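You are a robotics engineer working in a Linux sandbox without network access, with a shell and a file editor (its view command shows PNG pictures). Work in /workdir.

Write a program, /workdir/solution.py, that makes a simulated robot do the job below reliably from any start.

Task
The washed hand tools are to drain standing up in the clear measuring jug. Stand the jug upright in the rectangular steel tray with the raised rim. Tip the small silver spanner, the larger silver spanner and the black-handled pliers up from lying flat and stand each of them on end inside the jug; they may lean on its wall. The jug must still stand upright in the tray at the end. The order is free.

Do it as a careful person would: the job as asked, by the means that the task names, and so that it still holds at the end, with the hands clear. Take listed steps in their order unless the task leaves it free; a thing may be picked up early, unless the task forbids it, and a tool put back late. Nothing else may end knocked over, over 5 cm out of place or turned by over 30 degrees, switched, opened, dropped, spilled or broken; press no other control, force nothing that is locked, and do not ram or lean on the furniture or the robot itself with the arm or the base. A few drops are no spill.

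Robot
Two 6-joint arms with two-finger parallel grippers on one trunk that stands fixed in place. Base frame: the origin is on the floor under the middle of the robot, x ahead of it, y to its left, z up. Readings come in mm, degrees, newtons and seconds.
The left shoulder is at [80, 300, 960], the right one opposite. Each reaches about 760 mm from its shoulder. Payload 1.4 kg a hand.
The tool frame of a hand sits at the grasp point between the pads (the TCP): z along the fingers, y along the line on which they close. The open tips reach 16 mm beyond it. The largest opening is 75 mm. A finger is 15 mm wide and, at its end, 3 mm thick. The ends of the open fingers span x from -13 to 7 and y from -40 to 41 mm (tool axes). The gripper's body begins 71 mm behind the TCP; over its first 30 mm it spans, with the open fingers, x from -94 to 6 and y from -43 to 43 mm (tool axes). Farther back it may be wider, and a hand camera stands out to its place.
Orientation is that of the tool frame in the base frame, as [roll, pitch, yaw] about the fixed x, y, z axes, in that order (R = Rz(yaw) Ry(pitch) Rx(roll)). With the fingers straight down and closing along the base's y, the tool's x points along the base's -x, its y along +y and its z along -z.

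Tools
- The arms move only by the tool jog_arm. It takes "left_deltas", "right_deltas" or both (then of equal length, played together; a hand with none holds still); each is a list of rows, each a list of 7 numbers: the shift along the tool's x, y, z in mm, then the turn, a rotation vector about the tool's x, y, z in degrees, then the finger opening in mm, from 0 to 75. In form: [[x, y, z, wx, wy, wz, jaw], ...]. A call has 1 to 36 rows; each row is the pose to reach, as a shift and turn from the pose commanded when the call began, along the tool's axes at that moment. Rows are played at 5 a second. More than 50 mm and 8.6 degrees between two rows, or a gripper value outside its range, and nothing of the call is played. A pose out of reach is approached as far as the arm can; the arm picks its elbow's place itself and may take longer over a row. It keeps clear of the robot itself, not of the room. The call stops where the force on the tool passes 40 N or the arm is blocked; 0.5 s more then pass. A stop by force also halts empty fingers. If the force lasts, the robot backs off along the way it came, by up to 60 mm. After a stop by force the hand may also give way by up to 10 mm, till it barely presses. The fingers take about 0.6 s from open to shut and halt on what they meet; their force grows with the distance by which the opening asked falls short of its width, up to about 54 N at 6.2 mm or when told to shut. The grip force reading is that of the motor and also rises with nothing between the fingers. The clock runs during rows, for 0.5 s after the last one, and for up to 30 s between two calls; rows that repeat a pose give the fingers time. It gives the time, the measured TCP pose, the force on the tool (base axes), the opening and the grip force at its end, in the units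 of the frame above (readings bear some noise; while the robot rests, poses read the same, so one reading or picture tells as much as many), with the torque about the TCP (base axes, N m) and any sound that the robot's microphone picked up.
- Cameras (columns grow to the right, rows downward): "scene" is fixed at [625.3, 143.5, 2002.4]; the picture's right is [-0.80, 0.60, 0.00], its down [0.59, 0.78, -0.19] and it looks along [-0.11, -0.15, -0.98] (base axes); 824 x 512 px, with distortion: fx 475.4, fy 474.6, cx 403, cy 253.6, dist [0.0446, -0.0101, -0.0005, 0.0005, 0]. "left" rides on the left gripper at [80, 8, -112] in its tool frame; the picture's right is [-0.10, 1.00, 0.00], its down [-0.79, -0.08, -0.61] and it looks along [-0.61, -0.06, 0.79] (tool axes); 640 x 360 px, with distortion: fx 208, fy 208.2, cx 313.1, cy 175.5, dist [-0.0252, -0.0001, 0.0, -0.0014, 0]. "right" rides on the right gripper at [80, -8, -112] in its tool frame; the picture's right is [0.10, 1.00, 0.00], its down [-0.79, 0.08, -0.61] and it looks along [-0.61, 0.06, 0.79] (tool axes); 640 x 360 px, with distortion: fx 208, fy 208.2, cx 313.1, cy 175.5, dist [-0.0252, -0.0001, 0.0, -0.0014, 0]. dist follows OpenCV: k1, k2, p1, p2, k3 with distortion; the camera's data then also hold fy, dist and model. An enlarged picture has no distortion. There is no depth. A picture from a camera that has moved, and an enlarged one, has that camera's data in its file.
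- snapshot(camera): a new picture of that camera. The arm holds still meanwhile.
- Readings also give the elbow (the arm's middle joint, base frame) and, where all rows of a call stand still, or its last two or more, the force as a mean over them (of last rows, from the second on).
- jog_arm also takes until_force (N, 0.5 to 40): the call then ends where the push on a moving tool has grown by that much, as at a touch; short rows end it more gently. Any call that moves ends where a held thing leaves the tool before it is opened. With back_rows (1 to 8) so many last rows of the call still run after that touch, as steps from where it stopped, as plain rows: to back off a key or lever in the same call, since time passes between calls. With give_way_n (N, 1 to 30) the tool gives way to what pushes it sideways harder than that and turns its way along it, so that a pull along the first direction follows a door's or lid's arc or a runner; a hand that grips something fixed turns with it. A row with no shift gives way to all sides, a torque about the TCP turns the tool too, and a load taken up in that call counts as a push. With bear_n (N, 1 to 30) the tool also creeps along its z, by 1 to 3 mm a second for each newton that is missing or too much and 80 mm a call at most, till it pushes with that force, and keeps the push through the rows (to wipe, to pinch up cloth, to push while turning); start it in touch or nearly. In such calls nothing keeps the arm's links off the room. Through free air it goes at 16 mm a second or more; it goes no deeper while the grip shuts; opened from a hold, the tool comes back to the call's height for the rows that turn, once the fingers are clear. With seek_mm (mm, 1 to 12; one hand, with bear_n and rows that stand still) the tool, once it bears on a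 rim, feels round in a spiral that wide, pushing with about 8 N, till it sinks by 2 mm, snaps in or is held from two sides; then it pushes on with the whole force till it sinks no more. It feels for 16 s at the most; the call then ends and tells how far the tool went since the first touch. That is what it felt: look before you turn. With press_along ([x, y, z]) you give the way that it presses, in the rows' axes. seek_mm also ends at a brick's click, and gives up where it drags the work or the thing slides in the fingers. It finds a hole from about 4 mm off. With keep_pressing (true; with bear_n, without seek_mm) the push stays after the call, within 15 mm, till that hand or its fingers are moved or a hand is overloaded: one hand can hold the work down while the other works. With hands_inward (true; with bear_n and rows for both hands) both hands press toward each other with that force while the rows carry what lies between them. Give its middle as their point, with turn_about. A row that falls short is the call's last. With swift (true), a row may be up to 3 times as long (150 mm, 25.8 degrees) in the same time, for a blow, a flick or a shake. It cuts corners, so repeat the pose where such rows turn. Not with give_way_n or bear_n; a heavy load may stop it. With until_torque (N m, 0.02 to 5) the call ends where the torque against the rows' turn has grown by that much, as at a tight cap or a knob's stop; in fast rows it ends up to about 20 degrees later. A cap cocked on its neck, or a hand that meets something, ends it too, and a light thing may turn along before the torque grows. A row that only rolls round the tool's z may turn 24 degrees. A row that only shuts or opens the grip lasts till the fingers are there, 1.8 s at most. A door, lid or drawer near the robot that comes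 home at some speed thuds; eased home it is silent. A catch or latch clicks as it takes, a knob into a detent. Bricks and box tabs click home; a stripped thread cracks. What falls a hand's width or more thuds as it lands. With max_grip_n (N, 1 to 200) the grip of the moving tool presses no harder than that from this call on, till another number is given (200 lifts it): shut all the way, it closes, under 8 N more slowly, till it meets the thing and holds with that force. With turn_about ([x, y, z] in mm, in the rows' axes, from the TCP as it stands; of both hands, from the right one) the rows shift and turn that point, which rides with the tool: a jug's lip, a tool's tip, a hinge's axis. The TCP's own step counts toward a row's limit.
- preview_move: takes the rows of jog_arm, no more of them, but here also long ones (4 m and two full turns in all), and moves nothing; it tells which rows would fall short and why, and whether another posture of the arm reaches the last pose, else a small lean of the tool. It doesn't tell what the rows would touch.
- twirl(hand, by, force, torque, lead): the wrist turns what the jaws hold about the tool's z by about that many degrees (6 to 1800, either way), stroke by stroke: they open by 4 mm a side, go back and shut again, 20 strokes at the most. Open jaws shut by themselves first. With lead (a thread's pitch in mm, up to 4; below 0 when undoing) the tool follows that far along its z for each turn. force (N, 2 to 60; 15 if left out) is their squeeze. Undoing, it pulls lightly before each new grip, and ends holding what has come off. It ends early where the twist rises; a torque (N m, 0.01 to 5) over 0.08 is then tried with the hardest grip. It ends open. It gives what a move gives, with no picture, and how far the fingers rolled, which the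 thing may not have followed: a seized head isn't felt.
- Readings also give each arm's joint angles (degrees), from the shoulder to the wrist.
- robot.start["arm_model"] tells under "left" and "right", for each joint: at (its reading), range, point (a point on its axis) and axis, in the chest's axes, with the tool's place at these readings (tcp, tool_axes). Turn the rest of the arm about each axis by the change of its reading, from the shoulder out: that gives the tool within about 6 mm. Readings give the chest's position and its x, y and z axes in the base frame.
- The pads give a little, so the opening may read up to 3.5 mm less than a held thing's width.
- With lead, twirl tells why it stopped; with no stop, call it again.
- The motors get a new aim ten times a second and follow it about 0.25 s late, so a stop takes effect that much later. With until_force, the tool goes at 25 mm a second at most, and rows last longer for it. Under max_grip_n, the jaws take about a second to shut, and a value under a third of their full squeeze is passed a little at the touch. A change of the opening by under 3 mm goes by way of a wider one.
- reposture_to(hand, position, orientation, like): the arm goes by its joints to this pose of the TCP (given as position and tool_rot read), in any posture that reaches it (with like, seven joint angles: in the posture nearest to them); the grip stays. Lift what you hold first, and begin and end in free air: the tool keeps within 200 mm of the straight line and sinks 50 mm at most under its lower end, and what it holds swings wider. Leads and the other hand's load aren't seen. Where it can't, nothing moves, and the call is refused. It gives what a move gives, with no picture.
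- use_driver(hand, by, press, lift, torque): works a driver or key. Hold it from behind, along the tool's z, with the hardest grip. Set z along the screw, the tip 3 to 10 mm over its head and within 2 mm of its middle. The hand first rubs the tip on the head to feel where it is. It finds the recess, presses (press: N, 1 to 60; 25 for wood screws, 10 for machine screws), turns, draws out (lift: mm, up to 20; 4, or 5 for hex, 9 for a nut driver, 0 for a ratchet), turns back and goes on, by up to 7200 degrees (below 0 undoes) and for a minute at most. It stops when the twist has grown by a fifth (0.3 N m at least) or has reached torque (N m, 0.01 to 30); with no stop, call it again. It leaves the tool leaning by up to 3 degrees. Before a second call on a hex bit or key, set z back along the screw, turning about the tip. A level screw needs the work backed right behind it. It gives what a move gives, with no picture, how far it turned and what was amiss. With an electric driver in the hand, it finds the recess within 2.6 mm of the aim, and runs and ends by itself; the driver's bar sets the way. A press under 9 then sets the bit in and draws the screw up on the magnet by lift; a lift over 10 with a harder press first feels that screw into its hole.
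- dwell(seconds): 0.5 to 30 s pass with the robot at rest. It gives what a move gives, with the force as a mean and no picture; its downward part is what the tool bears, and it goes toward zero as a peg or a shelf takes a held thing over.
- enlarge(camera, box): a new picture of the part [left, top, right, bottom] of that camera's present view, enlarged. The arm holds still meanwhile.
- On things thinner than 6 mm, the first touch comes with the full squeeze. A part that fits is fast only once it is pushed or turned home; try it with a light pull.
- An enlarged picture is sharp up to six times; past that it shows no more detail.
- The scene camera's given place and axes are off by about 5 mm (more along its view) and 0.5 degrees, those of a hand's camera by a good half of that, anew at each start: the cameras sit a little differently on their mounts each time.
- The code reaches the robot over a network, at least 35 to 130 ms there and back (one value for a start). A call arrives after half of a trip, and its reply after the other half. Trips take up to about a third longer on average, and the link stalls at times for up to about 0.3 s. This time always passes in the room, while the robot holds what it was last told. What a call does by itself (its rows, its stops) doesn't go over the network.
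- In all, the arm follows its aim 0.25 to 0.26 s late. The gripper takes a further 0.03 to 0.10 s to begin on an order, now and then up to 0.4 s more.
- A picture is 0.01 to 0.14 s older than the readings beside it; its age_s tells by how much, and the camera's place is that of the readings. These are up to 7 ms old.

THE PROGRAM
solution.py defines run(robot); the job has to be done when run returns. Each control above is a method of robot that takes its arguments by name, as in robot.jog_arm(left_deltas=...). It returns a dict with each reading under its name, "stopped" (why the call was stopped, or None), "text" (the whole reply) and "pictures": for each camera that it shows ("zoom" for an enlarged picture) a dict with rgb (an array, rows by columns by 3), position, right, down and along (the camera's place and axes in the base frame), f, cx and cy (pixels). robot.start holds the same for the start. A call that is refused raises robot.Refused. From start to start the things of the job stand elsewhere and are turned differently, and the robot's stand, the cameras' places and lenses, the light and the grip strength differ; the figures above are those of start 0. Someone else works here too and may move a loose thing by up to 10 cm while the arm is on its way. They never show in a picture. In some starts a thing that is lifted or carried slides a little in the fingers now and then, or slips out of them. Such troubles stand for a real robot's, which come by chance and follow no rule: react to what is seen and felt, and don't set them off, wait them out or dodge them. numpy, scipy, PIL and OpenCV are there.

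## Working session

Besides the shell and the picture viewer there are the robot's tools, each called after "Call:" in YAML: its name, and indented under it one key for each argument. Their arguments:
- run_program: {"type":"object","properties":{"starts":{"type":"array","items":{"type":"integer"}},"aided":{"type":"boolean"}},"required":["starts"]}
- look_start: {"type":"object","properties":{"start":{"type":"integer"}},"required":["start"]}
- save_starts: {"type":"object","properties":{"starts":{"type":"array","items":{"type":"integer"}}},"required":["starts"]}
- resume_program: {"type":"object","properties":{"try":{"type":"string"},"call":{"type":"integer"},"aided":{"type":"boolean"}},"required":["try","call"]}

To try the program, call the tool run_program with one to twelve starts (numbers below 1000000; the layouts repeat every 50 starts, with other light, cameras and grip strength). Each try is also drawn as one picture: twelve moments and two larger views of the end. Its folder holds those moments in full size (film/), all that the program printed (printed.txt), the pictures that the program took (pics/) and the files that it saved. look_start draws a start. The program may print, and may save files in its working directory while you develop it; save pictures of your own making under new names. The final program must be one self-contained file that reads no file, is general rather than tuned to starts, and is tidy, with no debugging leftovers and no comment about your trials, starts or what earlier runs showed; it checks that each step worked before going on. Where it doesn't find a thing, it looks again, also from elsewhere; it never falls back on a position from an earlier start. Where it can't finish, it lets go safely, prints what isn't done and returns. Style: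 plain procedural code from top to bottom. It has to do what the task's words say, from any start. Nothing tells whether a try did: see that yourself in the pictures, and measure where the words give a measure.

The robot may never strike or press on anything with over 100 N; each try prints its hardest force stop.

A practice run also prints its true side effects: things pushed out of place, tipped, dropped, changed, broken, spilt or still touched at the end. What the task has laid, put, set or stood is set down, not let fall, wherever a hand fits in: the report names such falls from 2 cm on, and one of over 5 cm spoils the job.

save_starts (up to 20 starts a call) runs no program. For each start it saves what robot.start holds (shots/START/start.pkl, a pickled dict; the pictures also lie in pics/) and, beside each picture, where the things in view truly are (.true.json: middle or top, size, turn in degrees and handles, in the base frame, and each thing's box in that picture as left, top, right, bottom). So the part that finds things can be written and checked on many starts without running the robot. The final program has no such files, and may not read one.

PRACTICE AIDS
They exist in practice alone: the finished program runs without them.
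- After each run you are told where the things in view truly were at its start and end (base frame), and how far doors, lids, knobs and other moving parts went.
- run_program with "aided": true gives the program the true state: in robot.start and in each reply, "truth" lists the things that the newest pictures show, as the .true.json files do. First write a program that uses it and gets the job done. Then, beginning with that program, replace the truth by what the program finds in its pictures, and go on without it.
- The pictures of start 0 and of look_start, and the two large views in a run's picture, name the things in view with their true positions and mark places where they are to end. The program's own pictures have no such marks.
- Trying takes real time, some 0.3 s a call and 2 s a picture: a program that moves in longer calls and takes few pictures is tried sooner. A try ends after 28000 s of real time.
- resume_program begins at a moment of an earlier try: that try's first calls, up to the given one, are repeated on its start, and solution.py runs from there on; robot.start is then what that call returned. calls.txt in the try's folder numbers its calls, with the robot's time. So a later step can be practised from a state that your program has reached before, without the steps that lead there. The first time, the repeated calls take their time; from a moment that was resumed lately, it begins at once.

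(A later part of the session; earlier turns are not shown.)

Call:
run_program:
  starts: [424,407,411]
  aided: true

```text
start 424: the program ran to its end; ended at 434 s after 292 calls; force stops 0; side effects: none; picture: runs/051_start424/film.png
truly, at the start (base frame, mm): measuring jug middle [619.0, -359.0, 972.0], turned 111.0 degrees; drying tray top [536.0, 18.0, 901.0], turned -84.0 degrees; spanner middle [455.0, 350.0, 903.0], turned -72.0 degrees; oil jug top [624.0, -373.0, 904.0], turned 111.0 degrees; spanner middle [530.0, 250.0, 904.0], turned -90.0 degrees; circlip pliers middle [599.0, 289.0, 905.0], turned -98.0 degrees; pliers handle middle [572.0, 312.0, 906.0], turned to -0.0 degrees (shut 0.0, open 14.0); spanners drawer middle [560.0, -400.0, 740.0], slid to 0.0 (shut 0.0, open 400.0); drying tray middle [536.0, 18.0, 909.0], turned -84.0 degrees; bearings drawer middle [560.0, -400.0, 624.0], slid to 0.0 (shut 0.0, open 400.0); inspection cover middle [500.0, 660.0, 904.0], turned -90.0 degrees
truly, at the end (base frame, mm): measuring jug middle [539.0, 19.0, 976.0], turned 174.0 degrees; spanner middle [587.0, 7.0, 976.0], turned 158.0 degrees; spanner middle [549.0, 5.0, 985.0], turned 147.0 degrees; circlip pliers middle [571.0, 12.0, 987.0], turned -146.0 degrees; inspection cover middle [500.0, 660.0, 904.0], turned -90.0 degrees; steel tongs middle [516.0, -736.0, 908.0], turned -90.0 degrees
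truly, parts that move: pliers handle turns from 0 (shut) to 14 (open) degrees: -0 at the start, -0 to -0 on the way, -0 at the end; spanners drawer slides from 0 (shut) to 400 (open) mm: 0 at the start, 0 to 0 on the way, 0 at the end; bearings drawer slides from 0 (shut) to 400 (open) mm: 0 at the start, 0 to 0 on the way, 0 at the end; bolted input shaft turns from 0 (shut) to 360 (open) degrees: 0 at the start, 0 to 0 on the way, 0 at the end; inner mounting bolt turns from 0 (shut) to 14283 (open) degrees: 0 at the start, 0 to 0 on the way, 0 at the end; bolt shank slides from 0 (shut) to 63 (open) mm: 0 at the start, 0 to 0 on the way, 0 at the end
The jug stands in the tray with all three tools in it.

start 407: the program ran to its end; ended at 448 s after 297 calls; force stops 0; side effects: none; picture: runs/051_start407/film.png
truly, at the start (base frame, mm): measuring jug middle [513.0, -264.0, 972.0], turned 86.0 degrees; drying tray top [527.0, 67.0, 901.0], turned 138.0 degrees; spanner middle [423.0, 445.0, 903.0], turned -53.0 degrees; oil jug top [512.0, -279.0, 904.0], turned 86.0 degrees; spanner middle [524.0, 435.0, 904.0], turned -91.0 degrees; circlip pliers middle [616.0, 329.0, 905.0], turned 103.0 degrees; spanners drawer middle [560.0, -300.0, 740.0], slid to 0.0 (shut 0.0, open 400.0); drying tray middle [527.0, 67.0, 909.0], turned 138.0 degrees; pliers handle middle [649.0, 317.0, 906.0], turned to -0.0 degrees (shut 0.0, open 14.0); bearings drawer middle [560.0, -300.0, 624.0], slid to 0.0 (shut 0.0, open 400.0); steel tongs middle [516.0, -636.0, 908.0], turned -90.0 degrees
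truly, at the end (base frame, mm): measuring jug middle [534.0, 76.0, 976.0], turned 47.0 degrees; spanner middle [553.0, 75.0, 976.0], turned -158.0 degrees; spanner middle [523.0, 28.0, 993.0], turned -90.0 degrees; circlip pliers middle [532.0, 52.0, 988.0], turned -154.0 degrees; steel tongs middle [516.0, -636.0, 908.0], turned -90.0 degrees; inspection cover middle [500.0, 760.0, 904.0], turned -90.0 degrees
truly, parts that move: spanners drawer slides from 0 (shut) to 400 (open) mm: 0 at the start, 0 to 0 on the way, 0 at the end; pliers handle turns from 0 (shut) to 14 (open) degrees: -0 at the start, -0 to 8.3 on the way, 0 at the end; bearings drawer slides from 0 (shut) to 400 (open) mm: 0 at the start, 0 to 0 on the way, 0 at the end; bolted input shaft turns from 0 (shut) to 360 (open) degrees: 0 at the start, 0 to 0 on the way, 0 at the end; inner mounting bolt turns from 0 (shut) to 14283 (open) degrees: 0 at the start, 0 to 0 on the way, 0 at the end; bolt shank slides from 0 (shut) to 63 (open) mm: 0 at the start, 0 to 0 on the way, 0 at the end
The jug stands in the tray with all three tools in it.

start 411: the program ran to its end; ended at 384 s after 263 calls; force stops 0; side effects: none; picture: runs/051_start411/film.png
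truly, at the start (base frame, mm): measuring jug middle [465.0, -368.0, 972.0], turned -48.0 degrees; drying tray top [478.0, 0.0, 901.0], turned 69.0 degrees; spanner middle [483.0, 345.0, 903.0], turned 87.0 degrees; oil jug top [455.0, -357.0, 904.0], turned -48.0 degrees; spanner middle [536.0, 284.0, 904.0], turned 92.0 degrees; circlip pliers middle [624.0, 274.0, 905.0], turned -70.0 degrees; pliers handle middle [589.0, 281.0, 906.0], turned to -0.0 degrees (shut 0.0, open 14.0); spanners drawer middle [560.0, -400.0, 740.0], slid to 0.0 (shut 0.0, open 400.0); drying tray middle [478.0, 0.0, 909.0], turned 69.0 degrees; steel tongs middle [516.0, -736.0, 908.0], turned -90.0 degrees; bearings drawer middle [560.0, -400.0, 624.0], slid to 0.0 (shut 0.0, open 400.0); inspection cover middle [500.0, 660.0, 904.0], turned -90.0 degrees
truly, at the end (base frame, mm): measuring jug middle [490.0, -17.0, 976.0], turned -56.0 degrees; spanner middle [510.0, -10.0, 975.0], turned 169.0 degrees; spanner middle [483.0, -15.0, 982.0], turned -38.0 degrees; circlip pliers middle [481.0, -10.0, 987.0], turned 132.0 degrees
truly, parts that move: pliers handle turns from 0 (shut) to 14 (open) degrees: -0 at the start, -0 to -0 on the way, -0 at the end; spanners drawer slides from 0 (shut) to 400 (open) mm: 0 at the start, 0 to 0 on the way, 0 at the end; bearings drawer slides from 0 (shut) to 400 (open) mm: 0 at the start, 0 to 0 on the way, 0 at the end; bolted input shaft turns from 0 (shut) to 360 (open) degrees: 0 at the start, 0 to 0 on the way, 0 at the end; inner mounting bolt turns from 0 (shut) to 14283 (open) degrees: 0 at the start, 0 to 0 on the way, 0 at the end
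The jug stands in the tray with all three tools in it.
```

```bash
cd /workdir; cp -r src src_v9; cat src/p1.py src/p2.py src/p3.py
```

```text
"""Stand the measuring jug in the tray, then stand two spanners and the pliers in the jug.

Lengths are in mm and angles in degrees. A pose is a pair (position, rotation matrix) in the
base frame; the place of a thing on the bench is (x, y, yaw).
"""
import cv2
import numpy as np
from scipy.fft import fft2, ifft2, next_fast_len
from scipy.ndimage import map_coordinates
from scipy.optimize import minimize
from scipy.spatial import cKDTree
from scipy.spatial.transform import Rotation

BENCH = 900.0
UP = np.array([0.0, 0.0, 1.0])
SIDE = {"left": 1.0, "right": -1.0}


# ---------------------------------------------------------------- geometry

def unit(v):
    v = np.asarray(v, float)
    return v / (np.linalg.norm(v, axis=-1, keepdims=True) + 1e-12)


def wrap(angle):
    return (angle + 180) % 360 - 180


def azimuth(v):
    return np.degrees(np.arctan2(v[1], v[0]))


def turn(vector):
    return Rotation.from_rotvec(vector, degrees=True).as_matrix()


def turn_vector(R):
    return Rotation.from_matrix(R).as_rotvec(degrees=True)


def rot_x(angle):
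    c, s = np.cos(np.radians(angle)), np.sin(np.radians(angle))
    return np.array([[1, 0, 0], [0, c, -s], [0, s, c]])


def rot_y(angle):
    c, s = np.cos(np.radians(angle)), np.sin(np.radians(angle))
    return np.array([[c, 0, s], [0, 1, 0], [-s, 0, c]])


def rot_z(angle):
    c, s = np.cos(np.radians(angle)), np.sin(np.radians(angle))
    return np.array([[c, -s, 0], [s, c, 0], [0, 0, 1]])


def on_bench(place):
    return np.array([place[0], place[1], BENCH]), rot_z(place[2])


def apply(pose, points):
    return np.asarray(points, float) @ pose[1].T + pose[0]


def chain(a, b):
    return a[0] + a[1] @ b[0], a[1] @ b[1]


def inverse(pose):
    return -pose[1].T @ pose[0], pose[1].T


def shifted(pose, shift):
    return pose[0] + shift, pose[1]


# ---------------------------------------------------------------- shapes of the things

JUG_HEIGHT, JUG_RIM, JUG_BASE = 145.0, 59.0, 49.7
JUG_FLOOR = 4.0
TRAY_HALF, TRAY_HEIGHT, TRAY_FLOOR = np.array([119.0, 89.0]), 18.0, 4.0


def arc(x, y, radius, z, start=0, end=360):
    a = np.radians(np.linspace(start, end, max(6, int(abs(end - start) / 6))))
    return np.c_[x + radius * np.cos(a), y + radius * np.sin(a), np.full(len(a), z)]


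def polyline(points, z):
    return np.c_[np.array(points, float), np.full(len(points), z)]


def outline(curves, step=2.0):
    """Evenly spaced points, their tangents and their weights along (curve, weight) pairs."""
    points, tangents, weights = [], [], []
    for curve, weight in curves:
        run = np.r_[0, np.cumsum(np.linalg.norm(np.diff(curve, axis=0), axis=1))]
        count = max(1, round(run[-1] / step))
        at = (np.arange(count) + 0.5) * run[-1] / count
        behind, ahead = (np.stack([np.interp(at + d, run, c) for c in curve.T], 1) for d in (-0.3, 0.3))
        points.append((behind + ahead) / 2)
        tangents.append(unit(ahead - behind))
        weights.append(np.full(count, float(weight)))
    return np.vstack(points), np.vstack(tangents), np.concatenate(weights)


def spanner_outline(ring, ring_out, ring_in, head, head_out, gap, half_widths, z):
    xs = [ring + 0.85 * ring_out, ring + ring_out + 8, head - head_out - 20, head - head_out - 8,
          head - 0.78 * head_out]
    mouth = np.degrees(np.arcsin(gap / head_out))
    curves = [(arc(ring, 0, ring_out, z + 1, 38, 322), 1), (arc(ring, 0, ring_in, z + 3), 1),
              (arc(head, 0, head_out, z, 15 + mouth, 140), 1), (arc(head, 0, head_out, z, 15 - mouth, -140), 1)]
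    for s in (1, -1):
        jaw = polyline([[-1, s * gap], [0.85 * head_out, s * gap]], z + 1) @ rot_z(15).T + [head, 0, 0]
        curves += [(polyline(np.c_[xs, s * np.array(half_widths)], z), 0.5), (jaw, 1)]
    return outline(curves)


HANDLE_A = np.array([[-88, 38.7], [-70, 38.7], [-60, 38.1], [-50, 36.1], [-40, 32.8], [-20, 24.3],
                     [0, 15.2], [13.5, 8.9]])
HANDLE_B = np.array([[-92.5, -12.3], [-80, -15.1], [-70, -17.1], [-60, -18.1], [-50, -18.2], [-40, -17.7],
                     [-20, -15.2], [0, -11.6], [13, -9.2]])


def pliers_outline():
    curves = [(arc(38.2, 0, 8.4, 9), 1)]
    for middle in (HANDLE_A, HANDLE_B):
        across = 5 * unit(np.gradient(middle, axis=0)) @ [[0, 1], [-1, 0]]
        one, other = middle + across, middle - across
        curves += [(polyline(one, 6), 0.7), (polyline(other, 6), 0.7),
                   (polyline([one[0], other[0]], 6), 2), (polyline([one[-1], other[-1]], 7), 1)]
    for edge in ([[14.4, 10.4], [30, 5]], [[12, 4.7], [22, 0.5]], [[12, -5.2], [30, 3.5]],
                 [[15, -10.9], [31, -5]], [[44, 7], [49.5, 8.4], [80, 4.7]], [[44, -7.4], [49.5, -7.9], [78, -4.5]],
                 [[80, 3.1], [87, 3.2]], [[78.5, -3], [86, -3.2]], [[55, 0], [78, 0]]):
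        curves.append((polyline(edge, 7), 1))
    return outline(curves)


def tray_outline(eye=None):
    """The tray's rim; with the eye's place in its frame, also the foot of the walls that face the eye."""
    corners = [arc(*(signs * (TRAY_HALF - 12)), 12, TRAY_HEIGHT - 1, 90 * i, 90 * i + 90)
               for i, signs in enumerate(np.array([[1, 1], [-1, 1], [-1, -1], [1, -1]]))]
    points, tangents, weights = outline([(np.vstack(corners + [corners[0][:1]]), 1)], 5)
    inward = np.cross(UP, tangents)
    facing = ((eye - points) * inward).sum(1) > 0 if eye is not None else np.zeros(len(points), bool)
    foot = points + 6.5 * inward - 10.5 * UP
    return np.vstack([points, foot[facing]]), np.vstack([tangents, tangents[facing]]), np.r_[weights, weights[facing]]


def jug_outline(eye=None):
    """The jug's edges, its handle toward +x; with the eye's place in its frame, also its flanks."""
    spout = [[-41.7, 41.7], [-56, 23.5], [-67, 9.5], [-71, 3], [-71, -3], [-67, -9.5], [-56, -23.5], [-41.7, -41.7]]
    curves = [(arc(0, 0, JUG_RIM, JUG_HEIGHT - 1, -135, 135), 1), (polyline(spout, JUG_HEIGHT - 1), 1.5),
              (arc(0, 0, JUG_BASE, 3), 0.7), (arc(0, 0, 45, JUG_FLOOR), 0.3)]
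    curves += [(polyline([[62, y], [88, y]], 133), 2) for y in (11, -11)]
    if eye is not None:
        bar = np.array([94.0, 0, 0])
        section = np.array([6.5, 11, 0])
        across = section * unit(section * np.cross(UP, eye - bar))
        curves += [(bar + s * across + np.outer([35, 120], UP), 0.5) for s in (1, -1)]
        reach = JUG_BASE + (JUG_RIM - JUG_BASE) * eye[2] / JUG_HEIGHT
        if np.hypot(eye[0], eye[1]) > 1.1 * reach:
            spread = np.degrees(np.arccos(reach / np.hypot(eye[0], eye[1])))
            flank = np.array([[JUG_BASE, 0, 5], [JUG_RIM - 2, 0, 120]])
            curves += [(flank @ rot_z(azimuth(eye) + s * spread).T, 0.5) for s in (1, -1)]
    return outline(curves, 4)


OUTLINES = {
    "small spanner": spanner_outline(-62.3, 8.2, 5.7, 61, 11.5, 5.1, [5.2, 4.5, 5.4, 6.3, 7.4], 3.5),
    "large spanner": spanner_outline(-76.2, 10.8, 7.3, 75, 15, 6.6, [6.9, 6.1, 7.2, 8.3, 9.7], 4.5),
    "pliers": pliers_outline(),
    "tray": tray_outline(),
    "jug": jug_outline(),
}
TOOLS = ("small spanner", "large spanner", "pliers")


def shape_of(name, flipped=False):
    """The outline of a thing; a flipped tool lies on its other face."""
    points, tangents, weights = OUTLINES[name]
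    mirror = [1, -1 if flipped else 1, 1]
    return points * mirror, tangents * mirror, weights


# ---------------------------------------------------------------- pictures

def project(picture, points):
    """Pixel places of points; those behind the camera or far to its side land outside the picture."""
    d = np.asarray(points, float) - picture["position"]
    depth = np.maximum(d @ picture["along"], 1e-3)
    x, y = np.clip(d @ picture["right"] / depth, -2.4, 2.4), np.clip(d @ picture["down"] / depth, -2, 2)
    if "dist" in picture:
        k1, k2, p1, p2, k3 = picture["dist"]
        r = np.minimum(x * x + y * y, 4)
        gain = 1 + r * (k1 + r * (k2 + r * k3))
        x, y = x * gain + 2 * p1 * x * y + p2 * (r + 2 * x * x), y * gain + p1 * (r + 2 * y * y) + 2 * p2 * x * y
    return np.stack([picture["cx"] + picture["f"] * x, picture["cy"] + picture.get("fy", picture["f"]) * y], -1)


def visible(picture, pixels, border=3):
    """Which of these pixels lie in the picture and are not hidden by the robot."""
    rows, columns = picture["rgb"].shape[:2]
    seen = ((pixels >= border) & (pixels < [columns - border, rows - border])).all(-1)
    if "hidden" in picture:
        seen[seen] = ~picture["hidden"][tuple(pixels[seen][:, ::-1].astype(int).T)]
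    return seen


def log_grey(picture):
    return np.log(picture["rgb"].astype(np.float32).mean(2) + 12)


def edge_field(grey, valid=None, blur=1.0):
    """Edge directions as complex numbers of doubled angle, of length 1 at clear edges."""
    grey = cv2.GaussianBlur(grey, (0, 0), blur)
    slope = cv2.Sobel(grey, cv2.CV_32F, 1, 0) + 1j * cv2.Sobel(grey, cv2.CV_32F, 0, 1)
    valid = np.ones(grey.shape, bool) if valid is None else valid
    size = np.abs(slope).astype(np.float32)
    nearby = cv2.resize(cv2.medianBlur(size[::6, ::6].copy(), 5), size.shape[::-1])
    noise = 2.5 * np.minimum(nearby, np.median(size[valid])) + 0.008
    return (-slope ** 2 / (size ** 2 + noise ** 2) * valid).astype(np.complex64)


def smooth(field, sigma):
    return cv2.GaussianBlur(field.real.copy(), (0, 0), sigma) + 1j * cv2.GaussianBlur(field.imag.copy(), (0, 0), sigma)


def edges(picture, spread):
    """The picture's edge field, spread over so many pixels."""
    cache = picture.setdefault("edges", {})
    if 0 not in cache:
        cache[0] = edge_field(log_grey(picture))
    if spread not in cache:
        cache[spread] = smooth(cache[0], spread)
    return cache[spread]


def match(picture, shape, pose, spread):
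    """How well the picture's edges follow the shape at this pose: about 0 by chance, 1 at best."""
    points, tangents, weights = shape
    pixels = project(picture, apply(pose, points))
    step = project(picture, apply(pose, points + 0.3 * tangents)) - pixels
    seen = visible(picture, pixels)
    direction = np.exp(-2j * np.arctan2(step[seen, 1], step[seen, 0]))
    found = map_coordinates(edges(picture, spread), pixels[seen, ::-1].T, order=1)
    least_seen = picture.get("least seen", 0.6) * weights.sum()
    return float((found * direction).real @ weights[seen] / max(weights[seen].sum(), least_seen, 1e-9))


def best_fit(score, scales, spreads, draws=0, pull=0.002):
    """The parameters near zero, of about these sizes, that give the best score(parameters, spread)."""
    scales = np.array(scales, float)
    starts = np.vstack([np.zeros(len(scales)), np.random.default_rng(0).normal(size=(draws, len(scales)))])
    ranked = sorted(starts, key=lambda s: pull * s @ s - score(s * scales, spreads[0]))
    results = []
    for x in ranked[:3]:
        for spread in spreads:
            simplex = x + np.vstack([np.zeros(len(x)), np.eye(len(x))]) * 0.4 * (spread + 0.5) / (spreads[0] + 0.5)
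            result = minimize(lambda s: pull * s @ s - score(s * scales, spread), x, method="Nelder-Mead",
                              options={"initial_simplex": simplex, "xatol": 0.02, "fatol": 1e-3})
            x = result.x
        results.append((result.fun, x * scales))
    x = min(results, key=lambda r: r[0])[1]
    return x, score(x, spreads[-1])


# ---------------------------------------------------------------- finding things

AREA = np.array([[270.0, -680.0], [830.0, 680.0]])
CELL = 2


def plan_field(pictures, height):
    """The edge field of a level plane over the work area, rows along y and columns along x."""
    xs, ys = (np.arange(low, high) for low, high in AREA.T)
    grid = np.stack([*np.meshgrid(xs, ys), np.full((len(ys), len(xs)), height)], -1)
    total, cover = 0, 1e-6
    for picture in pictures:
        pixels = project(picture, grid).astype(np.float32)
        valid = visible(picture, pixels, 5)
        if valid.any():
            grey = cv2.remap(log_grey(picture), pixels, None, cv2.INTER_LINEAR, borderMode=cv2.BORDER_REPLICATE)
            total, cover = total + edge_field(grey, valid), cover + valid
    field = smooth(total / cover + np.zeros(grid.shape[:2], np.complex64), 1.2)
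    return field[::CELL, ::CELL]


def search(pictures, name, flipped=False, count=5, fields=None):
    """The places in the work area that look most like the thing, best first; a tool's crosswise edges count more."""
    points, tangents, weights = shape_of(name, flipped)
    weights = weights * (1 + 1.5 * tangents[:, 1] ** 2) if name in TOOLS else weights
    fields = {} if fields is None else fields
    layers = np.where(points[:, 2] > 100, JUG_HEIGHT - 3, np.where(points[:, 2] > 15, TRAY_HEIGHT, 4))
    columns, rows = ((AREA[1] - AREA[0]) / CELL).astype(int)
    size = next_fast_len(rows + 40), next_fast_len(columns + 40)
    for layer in set(layers) - set(fields):
        fields[layer] = fft2(plan_field(pictures, BENCH + layer).astype(np.complex64), size)
    best, best_yaw = np.full((rows, columns), -1.0), np.zeros((rows, columns))
    for yaw in np.arange(0, 180 if name == "tray" else 360, 6 if name == "jug" else 3):
        cells = np.round(points @ rot_z(yaw).T / CELL).astype(int)
        directions = np.exp(2j * np.radians(azimuth(tangents.T) + yaw)) * weights / weights.sum()
        spectrum = 0
        for layer in set(layers):
            stamp, part = np.zeros(size, np.complex64), layers == layer
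            np.add.at(stamp, (cells[part, 1], cells[part, 0]), directions[part])
            spectrum = spectrum + fields[layer] * fft2(stamp).conj()
        score = ifft2(spectrum).real[:rows, :columns]
        best_yaw[score > best] = yaw
        best = np.maximum(best, score)
    found = []
    for _ in range(count):
        row, column = np.unravel_index(best.argmax(), best.shape)
        found.append((best[row, column], np.r_[AREA[0] + CELL * np.array([column, row]), best_yaw[row, column]]))
        best[max(row - 5, 0):row + 6, max(column - 5, 0):column + 6] = -1
    return found


def refine(picture, name, place, flipped=False, reach=(2.5, 2.5, 2.0), draws=0):
    """How well the thing fits the picture near this place, and where best; the jug or a tool may be off in scale."""
    shape, sight = shape_of(name, flipped), on_bench(place)[0] - picture["position"]
    if name == "jug":
        shape = jug_outline(apply(inverse(on_bench(place)), picture["position"]))

    def score(x, spread):
        return match(picture, shape, shifted(on_bench(place + x[:3]), x[3] * sight), spread)

    x, fit = best_fit(score, (*reach, 0 if name == "tray" else 0.009), (3, 1), draws)
    return fit, place + x[:3]


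# ---------------------------------------------------------------- the arms

JOINT_LOW = np.array([-148.0, -88.0, 30.0, -88.0, 2.0, -118.0])
JOINT_HIGH = np.array([173.0, 118.0, 175.0, 88.0, 178.0, 118.0])
UPPER_ARM, FOREARM, WRIST, TCP = 264.0, np.array([-60.0, 0, 245.0]), 73.8, np.array([44.0, 0, 166.6])
MAST = np.zeros(3)
PARKED = np.array([-70.0, -15.0, 95.0, 70.0, 90.0, 0.0])


def arm_base(hand):
    return np.array([60.0, 300.0 * SIDE[hand], 960.0])


def forward(hand, q):
    """The pose of the hand at these six joint angles."""
    s = SIDE[hand]
    heading = rot_z(-s * q[0])
    R = rot_y(q[1] + q[2] + q[3])
    wrist = [20, 0, 0] + UPPER_ARM * rot_y(q[1])[:, 2] + rot_y(q[1] + q[2]) @ FOREARM + WRIST * R[:, 2]
    R = heading @ R @ rot_x(-s * (q[4] - 90)) @ rot_z(-s * q[5])
    return arm_base(hand) + heading @ wrist + R @ TCP, R


def backward(hand, pose):
    """The joint angles for a pose of the hand, or None where the arm is too short."""
    s = SIDE[hand]
    wrist = pose[0] - pose[1] @ TCP - arm_base(hand)
    heading = azimuth(wrist)
    M = rot_z(-heading) @ pose[1]
    pitch = np.arctan2(M[0, 2], M[2, 2]) % (2 * np.pi)
    out, up = np.hypot(wrist[0], wrist[1]) - 20 - WRIST * np.sin(pitch), wrist[2] - WRIST * np.cos(pitch)
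    span, forearm = np.hypot(out, up), np.hypot(FOREARM[0], FOREARM[2])
    if not 100 < span < UPPER_ARM + forearm:
        return None
    shoulder = np.arctan2(out, up) - np.arccos((span ** 2 + UPPER_ARM ** 2 - forearm ** 2) / (2 * UPPER_ARM * span))
    elbow = (np.arccos((span ** 2 - UPPER_ARM ** 2 - forearm ** 2) / (2 * UPPER_ARM * forearm))
             + np.arctan2(-FOREARM[0], FOREARM[2]))
    swing, roll = np.pi / 2 + s * np.arcsin(M[1, 2]), -s * np.arctan2(M[1, 0], M[1, 1])
    return np.r_[-s * heading, np.degrees([shoulder, elbow, pitch - shoulder - elbow, swing, roll])]


def new_arm(hand):
    """An arm's state: its calibration, the pose last commanded, the opening and the last reply."""
    return {"hand": hand, "offsets": np.zeros(6), "shift": np.zeros(3), "aim": None, "jaw": 75.0, "reply": None}


def true_pose(arm, q):
    return shifted(forward(arm["hand"], q + arm["offsets"]), arm["shift"])


def joints_for(arm, pose):
    q = backward(arm["hand"], shifted(pose, -arm["shift"]))
    return None if q is None else q - arm["offsets"]


def slack(arm, pose):
    """By how many degrees the tightest joint is short of its end at this pose."""
    q = joints_for(arm, pose)
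    return -99.0 if q is None else float(np.minimum(q - JOINT_LOW, JOINT_HIGH - q).min())


def read_joints(arm):
    return np.delete(np.array(arm["reply"][arm["hand"] + "_joint angles"]), 2)


def hand_pose(arm):
    return true_pose(arm, read_joints(arm))


def finger_points(opening, side):
    sections = [(16, -5, 3), (4, -16, 5), (-8, -27, 8), (-20, -38, 11), (-32, -50, 15), (-48, -70, 20),
                (-60, -100, 25), (-70, -100, 25)]
    return np.array([[x, side * (opening / 2 + d), z] for z, back, thickness in sections
                     for x in np.linspace(6.5, back, int((6.5 - back) / 25) + 2) for d in (0, thickness)])


PALM = np.array([[x, y, z] for x in (7, -25, -60, -95) for y in (-43, -20, 0, 20, 43) for z in (-68, -90)], float)
MOTORS = np.vstack([arc(-44, 0, 31, z)[:-1:7] for z in (-115, -150, -195)])
CAMERA = np.array([[x, y, z] for x, z in ((107, -124), (88, -139), (93, -104), (74, -119), (45, -112), (15, -112))
                   for y in (-20, 0, 20)], float)


def hand_points(opening):
    return np.vstack([finger_points(opening, 1), finger_points(opening, -1), PALM, MOTORS, CAMERA])


def covered(picture, bodies):
    """The mask of the pixels that these convex bodies, each given by points, cover in a picture."""
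    mask = np.zeros(picture["rgb"].shape[:2], np.uint8)
    for points in bodies:
        cv2.fillConvexPoly(mask, cv2.convexHull(project(picture, points).astype(np.int32)), 1)
    return cv2.dilate(mask, np.ones((11, 11), np.uint8)) > 0


def gripper_bodies(opening):
    return [finger_points(opening, 1), finger_points(opening, -1), np.vstack([PALM, MOTORS[:9]])]


def moved_picture(picture, motion):
    """The same picture, its camera's pose changed by a rigid motion."""
    axes = {axis: motion[1] @ picture[axis] for axis in ("right", "down", "along")}
    return {**picture, **axes, "position": apply(motion, picture["position"])}


def hand_view(picture, hand, q, opening):
    """A hand camera's picture with the camera given in the tool frame and the hand masked out."""
    view = moved_picture(picture, inverse(forward(hand, q)))
    return {**view, "q": q, "edges": {}, "hidden": covered(view, gripper_bodies(opening))}


# ---------------------------------------------------------------- calibration of a hand

def straight_lines(view):
    """The picture's straight edges, as normals of their planes of sight (tool axes) and lengths."""
    grey = (255 * (view["rgb"].mean(2) / 255) ** 0.55).astype(np.uint8)
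    ends = cv2.createLineSegmentDetector(cv2.LSD_REFINE_STD, 0.8, 0.6, 1.2).detect(grey)[0].reshape(-1, 2, 2)
    lengths = np.linalg.norm(ends[:, 0] - ends[:, 1], axis=1)
    middles = np.clip(ends.mean(1), 0, np.array(grey.shape[::-1]) - 1).astype(int)
    keep = (lengths > 16) & ~view["hidden"][middles[:, 1], middles[:, 0]]
    lens = np.array([[view["f"], 0, view["cx"]], [0, view["fy"], view["cy"]], [0, 0, 1]])
    flat = cv2.undistortPoints(ends[keep].reshape(-1, 1, 2).astype(float), lens, np.array(view["dist"], float))
    rays = flat.reshape(-1, 2, 2) @ np.array([view["right"], view["down"]]) + view["along"]
    return unit(np.cross(rays[:, 0], rays[:, 1])), lengths[keep]


def calibrate_turn(arm, views, tray_yaw):
    """Joint offsets with which the straight edges run along the room's and the tray's axes."""
    directions = np.hstack([np.eye(3), rot_z(tray_yaw)[:, :2]])
    lines = [straight_lines(view) for view in views]
    lengths = np.concatenate([line[1] for line in lines])
    spread = np.array([[0.8, 0, 0, 0], [0, 0.3, 0, 0], [0, 0.3, 0, 0], [0, 2.4, 0, 0], [0, 0, 2.5, 0], [0, 0, 0, 4.0]])

    def score(x, tolerance):
        normals = np.vstack([line[0] @ forward(arm["hand"], view["q"] + spread @ x)[1].T
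                             for view, line in zip(views, lines)])
        miss = np.abs(normals @ directions).min(1) / (0.004 * tolerance + 0.25 / lengths)
        return np.average(np.exp(-0.5 * miss ** 2), weights=np.minimum(lengths, 100))

    x, fit = best_fit(score, np.ones(4), (5, 2.5, 1), draws=600)
    return spread @ x, fit


def seen_near(view, pose, things):
    """One shape, in the base frame, of all the edges of the things near a hand at this pose."""
    parts = []
    for name, thing in things.items():
        frame = on_bench(thing["place"])
        eye = apply(chain(inverse(frame), pose), view["position"])
        points, tangents, weights = tray_outline(eye) if name == "tray" else shape_of(name, thing["flipped"])
        share = 3 if name == "tray" else 1
        parts.append((apply(frame, points), tangents @ frame[1].T, share * weights / weights.sum()))
    points, tangents, weights = (np.concatenate(part) for part in zip(*parts))
    near = np.linalg.norm(points - pose[0], axis=1) < 350
    return points[near], tangents[near], weights[near]


def calibrate(arm, views, things):
    """Sets the arm's joint offsets and shift so that its views agree with the scene; gives the fit."""
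    offsets, turn_fit = calibrate_turn(arm, views, things["tray"]["place"][2])
    shapes = [seen_near(view, forward(arm["hand"], view["q"] + offsets), things) for view in views]

    def varied(x):
        return {**arm, "shift": x[:3], "offsets": offsets + [x[3], x[4], x[5], x[6] - x[4] - x[5], x[7], x[8]]}

    def score(x, spread):
        trial = varied(np.r_[x, np.zeros(9 - len(x))])
        return np.mean([match(view, shape, inverse(true_pose(trial, view["q"])), spread)
                        for view, shape in zip(views, shapes)])

    shift, _ = best_fit(score, (12, 12, 10), (4, 2, 1), draws=900)
    x, fit = best_fit(lambda x, spread: score(x + np.r_[shift, np.zeros(6)], spread),
                      (5, 5, 3, 0.25, 0.6, 0.6, 0.25, 0.25, 0.25), (2.5, 1))
    arm.update(varied(x + np.r_[shift, np.zeros(6)]))
    return turn_fit, fit
```

```bash
cd /workdir; cat src/p4.py src/p6.py
```

```text
# ---------------------------------------------------------------- room to move

def box_distance(points, low, high):
    beyond = np.maximum(np.array(low) - points, points - np.array(high))
    return np.linalg.norm(np.maximum(beyond, 0), axis=1) + np.minimum(beyond.max(1), 0)


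def jug_distance(points, place):
    """Distances from the jug's wall, handle and spout."""
    p = apply(inverse(on_bench(place)), points) - TRAY_FLOOR * UP
    radius = np.interp(p[:, 2], [0, JUG_HEIGHT], [JUG_BASE, JUG_RIM])
    wall = np.hypot(np.hypot(p[:, 0], p[:, 1]) - radius, np.maximum(p[:, 2] - JUG_HEIGHT, 0))
    handle, spout = box_distance(p, (60, -11, 28), (101, 11, 138)), box_distance(p, (-72, -14, 125), (-60, 14, 145))
    return np.minimum.reduce([wall, handle, spout])


def tray_distance(points, place):
    """Distances from the tray's rim."""
    p = apply(inverse(on_bench(place)), points)
    aside = box_distance(p[:, :2], 2 - TRAY_HALF, TRAY_HALF - 2)
    return np.hypot(aside, np.maximum(p[:, 2] - TRAY_HEIGHT, 0)) - 3


def tool_points(name, thing):
    return shape_of(name, thing["flipped"])[0][::3]


def tool_distance(points, name, thing, pose):
    return cKDTree(tool_points(name, thing)).query(apply(inverse(pose), points), distance_upper_bound=80)[0].min() - 3


def clearance(world, points, names):
    """The least distance between these points and the named things."""
    things, least = world["things"], 999.0
    for name in names:
        if name in TOOLS and name in things:
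            least = min(least, tool_distance(points, name, things[name], on_bench(things[name]["place"])))
        elif name in world["standing"] and "jug" in things:
            thing = world["standing"][name]
            pose = chain(on_bench(things["jug"]["place"]), thing["pose"])
            least = min(least, tool_distance(points, name, thing, pose))
        elif name in things:
            least = min(least, (jug_distance if name == "jug" else tray_distance)(points, things[name]["place"]).min())
    return least


def wrist_room(world, arm, pose):
    """The least distance between the jug, with its tools, and the wrist's motor, which juts out square to the hand."""
    wrist = apply(pose, -TCP)
    out = unit(np.cross(pose[1][:, 2], np.cross(UP, wrist - arm_base(arm["hand"]))))
    return clearance(world, wrist + np.outer((0, 20, 40, 62, 85), out), ["jug", *world["standing"]]) - 31


def all_but(*names):
    return [name for name in OUTLINES if name not in names]


def open_space(world, points, floor, names):
    """The least distance from the things, from a level and from the back and the ends of the bench."""
    back = box_distance(points, (world["edge"] + 420, -2000, 0), (2000, 2000, BENCH + 300))
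    ends = box_distance(np.abs(points), (world["edge"], 720, 0), (2000, 2000, BENCH + 100))
    return min(clearance(world, points, names), points[:, 2].min() - floor, back.min(), ends.min())


# ---------------------------------------------------------------- moving an arm

def eased(start, path):
    """The same path with shorter steps at its ends, so that the soft joints swing less."""
    speeds = np.minimum(1, np.minimum(np.arange(1, len(path) + 5), np.arange(len(path) + 4, 0, -1)) / 5)
    along = np.cumsum(speeds) / speeds.sum() * len(path)
    return np.stack([np.interp(along, np.arange(len(path) + 1), joint) for joint in np.vstack([start, path]).T], 1)


def play(robot, arm, path, opening=None):
    """Moves the arm through these joint angles; False where it was stopped on the way or fell short."""
    hand = arm["hand"]
    arm["jaw"] = arm["jaw"] if opening is None else float(opening)
    while len(path):
        back = inverse(forward(hand, arm["aim"]))
        turned = [np.linalg.norm(turn_vector(back[1] @ forward(hand, q)[1])) > 130 for q in path[:32]]
        count = (turned + [True]).index(True)
        part, path = eased(arm["aim"], path[:count]) if count > 1 else path[:1], path[count:]
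        steps = [chain(back, forward(hand, q)) for q in part]
        rows = [[*map(float, p), *map(float, turn_vector(R)), arm["jaw"]] for p, R in steps]
        arm["reply"], arm["aim"] = robot.jog_arm(**{hand + "_deltas": rows}), part[-1]
        if arm["reply"]["stopped"] or "out of reach" in arm["reply"]["text"]:
            arm["aim"] = read_joints(arm)
            return False
    return True


def joint_steps(hand, start, goal, step=35):
    """Joint angles from the start to the goal, so close that the hand makes short, even steps."""
    poses = [forward(hand, q) for q in np.linspace(start, goal, 9)]
    need = max(max(np.linalg.norm(a[0] - b[0]) / step, np.linalg.norm(turn_vector(a[1].T @ b[1])) / 6)
               for a, b in zip(poses, poses[1:]))
    return list(np.linspace(start, goal, int(8 * need) + 2)[1:])


def steps_through(arm, waypoints, step=35):
    waypoints = [arm["aim"], *waypoints]
    legs = [(a, b) for a, b in zip(waypoints, waypoints[1:]) if np.abs(a - b).max() > 0.01]
    return [q for a, b in legs for q in joint_steps(arm["hand"], a, b, step)] or [waypoints[-1]]


def within_reach(arm, pose, most=60):
    """The pose itself or, where the arm needs it, the pose with the fingers leaning outward."""
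    axis = unit(np.cross(pose[0] - arm_base(arm["hand"]), UP))
    for lean in range(most):
        leaning = pose[0], turn(axis * lean) @ pose[1]
        if slack(arm, leaning) > 0.5:
            return leaning
    return None


def aimed_pose(arm):
    return true_pose(arm, arm["aim"])


def poses_between(start, goal, count):
    twist = turn_vector(goal[1] @ start[1].T)
    return [(start[0] + t * (goal[0] - start[0]), turn(t * twist) @ start[1]) for t in np.arange(1, count + 1) / count]


def follow(robot, arm, poses, step=20, opening=None):
    """Moves the hand through these poses; False where one is out of reach or the move was stopped."""
    poses = [within_reach(arm, pose) for pose in poses]
    if any(pose is None for pose in poses):
        return False
    return play(robot, arm, steps_through(arm, [joints_for(arm, pose) for pose in poses], step), opening)


def move(robot, arm, pose, step=20, opening=None):
    """Moves the hand to a pose along a straight line."""
    start = aimed_pose(arm)
    count = int(np.linalg.norm(pose[0] - start[0]) / step) + 1
    return follow(robot, arm, poses_between(start, pose, count), step + 1, opening)


def move_by(robot, arm, shift, step=20):
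    return move(robot, arm, shifted(aimed_pose(arm), shift), step)


def grip_width(arm):
    return arm["reply"][arm["hand"] + "_grip_width"]


def holding(arm):
    return arm["jaw"] == 0 and grip_width(arm) > 2.5


def set_jaws(robot, arm, opening):
    play(robot, arm, [arm["aim"]], opening)


def lag(arm):
    """Where the hand is, counted from where it was told to be."""
    return hand_pose(arm)[0] - aimed_pose(arm)[0]


def lower_to_touch(robot, arm, lowest, press, highest=np.inf):
    """Goes down in short steps till the hand stays so far above its command; False where it felt nothing.

    Above the highest place for a touch, only a firm stop counts: the joints' friction feels like a light one.
    """
    heights = [hand_pose(arm)[0][2]]
    while heights[-1] > lowest and lag(arm)[2] < press + 12 and move_by(robot, arm, -4 * UP):
        heights.append(hand_pose(arm)[0][2])
        if len(heights) > 2 and heights[-3] - heights[-1] < 3 and lag(arm)[2] > press and heights[-1] < highest:
            return True
    return lag(arm)[2] >= press + 12


def let_go(robot, arm):
    """Sets down whatever the hand still holds, right where it is, and lifts the hand off it."""
    if holding(arm):
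        lower_to_touch(robot, arm, BENCH, 6)
        set_jaws(robot, arm, 40)
        move_by(robot, arm, 65 * UP, 12)


def route(world, arm, goal, floor, load):
    """Waypoints to the goal on which the hand and its load stay clear, raised no more than needed."""
    points = np.vstack([hand_points(arm["jaw"]), *([load[1]] if load else [])])
    names = all_but(load[0]) if load else all_but()

    def room_at(pose):
        return min(open_space(world, apply(pose, points), floor, names), wrist_room(world, arm, pose))

    ends = [true_pose(arm, q) for q in (arm["aim"], goal)]
    end_room = [room_at(pose) for pose in ends]

    def shortfall(q):
        pose = true_pose(arm, q)
        near_ends = [room - 6 + 0.25 * np.linalg.norm(pose[0] - end[0]) for room, end in zip(end_room, ends)]
        return min(45 if load else 30, *near_ends) - room_at(pose)

    raises, raising = (0, 6, 12, 20, 30, 42, 60, 80), np.array([0, 0.6, 0.7, 0, 0, 0])
    best = np.inf, None
    for first, last in sorted(((a, b) for a in raises for b in raises), key=sum):
        waypoints = [np.maximum(q - up * raising, JOINT_LOW + 1) for q, up in ((arm["aim"], first), (goal, last))]
        worst = max(shortfall(q) for q in steps_through(arm, waypoints + [goal]))
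        best = min(best, (worst, waypoints + [goal]), key=lambda b: b[0])
        if worst <= 0:
            break
    return best[1]


def travel(robot, world, arm, pose, floor=BENCH, load=None, opening=None):
    """Takes the hand to a pose round the things; a load is (name, its points in the tool frame)."""
    pose = within_reach(arm, pose)
    if pose is None:
        return False
    waypoints = route(world, arm, joints_for(arm, pose), floor, load)
    return play(robot, arm, steps_through(arm, waypoints, 25 if load else 40), opening)


def settle_parked(robot, arm):
    """Sets the arm's command to the parked pose outright, which clears any error left by a stop."""
    position, R = forward(arm["hand"], PARKED)
    angles = Rotation.from_matrix(R).as_euler("xyz", degrees=True)
    arm["reply"] = robot.reposture_to(hand=arm["hand"], position=position.tolist(), orientation=angles.tolist())
    arm["aim"] = PARKED


def park(robot, world, arm):
    """Takes the empty hand up and out of the scene camera's view of the bench."""
    if arm["aim"] is not PARKED:
        travel(robot, world, arm, true_pose(arm, PARKED), BENCH + JUG_HEIGHT)
        settle_parked(robot, arm)


def clear_hands(robot, world):
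    for arm in world["arms"].values():
        let_go(robot, arm)
    for arm in sorted(world["arms"].values(), key=lambda arm: arm["jaw"]):
        park(robot, world, arm)


def first_parking(robot, arms):
    rows = [[10 * i, 0, -30 * i, 0, 0, 0, 75] for i in range(1, 5)]
    for hand, arm in arms.items():
        if robot.start[hand + "_position"][2] < BENCH + 100:
            robot.jog_arm(**{hand + "_deltas": rows})
        settle_parked(robot, arm)


# ---------------------------------------------------------------- the jug

JUG_LIFT, PINCH_OPENING = 40.0, 50.0


def grasp_turn(heading, tilt, roll):
    """Fingers down, tool x toward the heading; then tilted toward the heading and rolled about it."""
    return rot_z(heading) @ rot_x(roll) @ rot_y(-tilt) @ rot_x(180)


def jug_in_tray(world):
    return "jug" in world["things"] and fits_in_tray(world, world["things"]["jug"]["place"])


def reach_to_spare(arm, pose):
    """The slack of the joints from a little under this pose to a little over it."""
    return min(slack(arm, shifted(pose, height * UP)) for height in (-15, 20))


def pinch_pose(angle, way, tilt):
    """The hand in the jug's frame: a finger on each side of the wall, the tips 21 mm under the rim."""
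    taper = np.degrees(np.arctan2(JUG_RIM - JUG_BASE, JUG_HEIGHT))
    R = grasp_turn(90 * way, -tilt, way * taper)
    ahead = (21 * np.tan(np.radians(tilt)) - 11.5 * np.cos(np.radians(tilt))) / 2
    corner = np.array([JUG_RIM - 3, -way * ahead, JUG_HEIGHT - 21])
    return chain((np.zeros(3), rot_z(angle)), (corner - R @ [6.5, 0, 16], R))


def pinches(world, arm):
    """The ways to pinch the jug's wall, as (merit, pinch); steep fingers are the better ones."""
    jug = on_bench(world["things"]["jug"]["place"])
    found = []
    for angle in (*range(40, 131, 10), *range(-40, -131, -10)):
        for way in (1, -1):
            for tilt in (34, 44, 54, 61, 67, 72):
                pinch = pinch_pose(angle, way, tilt)
                pose = chain(jug, pinch)
                spare = min(10, reach_to_spare(arm, pose))
                if spare > 2:
                    spare = min(spare, clearance(world, apply(pose, PALM), all_but()) - 5,
                                clearance(world, apply(pose, CAMERA), all_but()) - 14,
                                clearance(world, apply(pose, hand_points(PINCH_OPENING)), TOOLS))
                if spare > 2:
                    found.append((spare - 0.25 * max(tilt - 44, 0) - 0.1 * max(abs(abs(angle) - 85) - 25, 0), pinch))
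    return found


def settings(world, arm, pinch, yaw):
    """The places in the tray for the jug held so, as (merit, place): central and handy for the tools' arm."""
    tray = on_bench(world["things"]["tray"]["place"])
    tools_side = sum(thing["place"][1] for name, thing in world["things"].items() if name in TOOLS)
    shoulder = arm_base("left" if tools_side >= 0 else "right")
    own_shoulder, found = arm_base(arm["hand"]), []
    for toward, shift in ((shoulder, 0), (shoulder, 25), (shoulder, 60), (own_shoulder, 20), (own_shoulder, 40)):
        middle = apply(tray, np.clip(shift * unit(toward - tray[0]) @ tray[1], [-42, -14, 0], [42, 14, 0]))
        merit = -0.1 * np.linalg.norm(middle - tray[0]) - 0.2 * max(np.linalg.norm(middle - shoulder) - 625, 0)
        for twist in range(-130, 131, 10):
            place = np.r_[middle[:2], yaw + twist]
            spare = reach_to_spare(arm, chain(on_bench(place), pinch))
            if spare > 2 and middle[0] > min(world["edge"] + 55, tray[0][0] - 1):
                handle = max(abs(wrap(place[2] - azimuth(middle - shoulder))) - 70, 0)
                found.append((merit + min(spare, 10) - 0.06 * handle - 0.02 * abs(twist), place))
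    return found


def carry_poses(start, goal, pinch):
    lifted = [shifted(on_bench(place), JUG_LIFT * UP) for place in (start, goal)]
    count = int(max(np.linalg.norm((goal - start)[:2]) / 18, abs(goal[2] - start[2]) / 5)) + 1
    return [chain(pose, pinch) for pose in [lifted[0], *poses_between(*lifted, count)]]


def plan_jug(world, arm):
    """The best pinch and place in the tray, or None."""
    start = world["things"]["jug"]["place"]
    plans = [(merit + more, pinch, goal) for merit, pinch in pinches(world, arm)
             for more, goal in settings(world, arm, pinch, start[2])]
    for _, pinch, goal in sorted(plans, key=lambda plan: -plan[0]):
        if all(within_reach(arm, pose, 7) for pose in carry_poses(start, goal, pinch)):
            return pinch, goal
    return None


def carry_jug(robot, world, arm, pinch, goal):
    """Sets the pinched jug down in the tray or else back in its place; gives what went wrong, or None."""
    jug, trouble = world["things"]["jug"], None
    grasped = hand_pose(arm)[0][2]
    move_by(robot, arm, JUG_LIFT * UP, 10)
    if holding(arm):
        move_by(robot, arm, (grasped + JUG_LIFT - hand_pose(arm)[0][2]) * UP, 10)
    lead = aimed_pose(arm)[0][2] - BENCH - pinch[0][2] - JUG_LIFT
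    way = [shifted(pose, lead * UP) for pose in carry_poses(jug["place"], goal, pinch)]
    arrived = holding(arm) and follow(robot, arm, way[1:])
    if holding(arm) and not (arrived and still_there(robot, world, arm, "tray")):
        trouble = "the tray is no longer where it was seen" if arrived else "the jug met something"
        passed = np.argmin([np.linalg.norm(pose[0] - aimed_pose(arm)[0]) for pose in way])
        follow(robot, arm, way[passed::-1])
    if holding(arm):
        move_by(robot, arm, (grasped + 14 - hand_pose(arm)[0][2]) * UP, 6)
        lower_to_touch(robot, arm, grasped - 15, 5)
    if not holding(arm):
        return "the jug slipped out of the fingers"
    jug["place"] = jug["place"] if trouble else goal
    return trouble


def move_jug(robot, world, arm, pinch, goal):
    """Takes the jug by its wall into the tray; gives what went wrong, or None."""
    grasp = chain(on_bench(world["things"]["jug"]["place"]), pinch)
    if not travel(robot, world, arm, shifted(grasp, 65 * UP), BENCH + JUG_HEIGHT, opening=PINCH_OPENING):
        return "the hand did not get to the jug"
    if not still_there(robot, world, arm, "jug"):
        return "the jug is no longer where it was seen"
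    if move(robot, arm, grasp, 12) and lag(arm)[2] < 13:
        set_jaws(robot, arm, 0)
    trouble = carry_jug(robot, world, arm, pinch, goal) if holding(arm) else "the fingers missed the jug's wall"
    set_jaws(robot, arm, 30)
    move_by(robot, arm, 65 * UP, 12)
    return trouble
```

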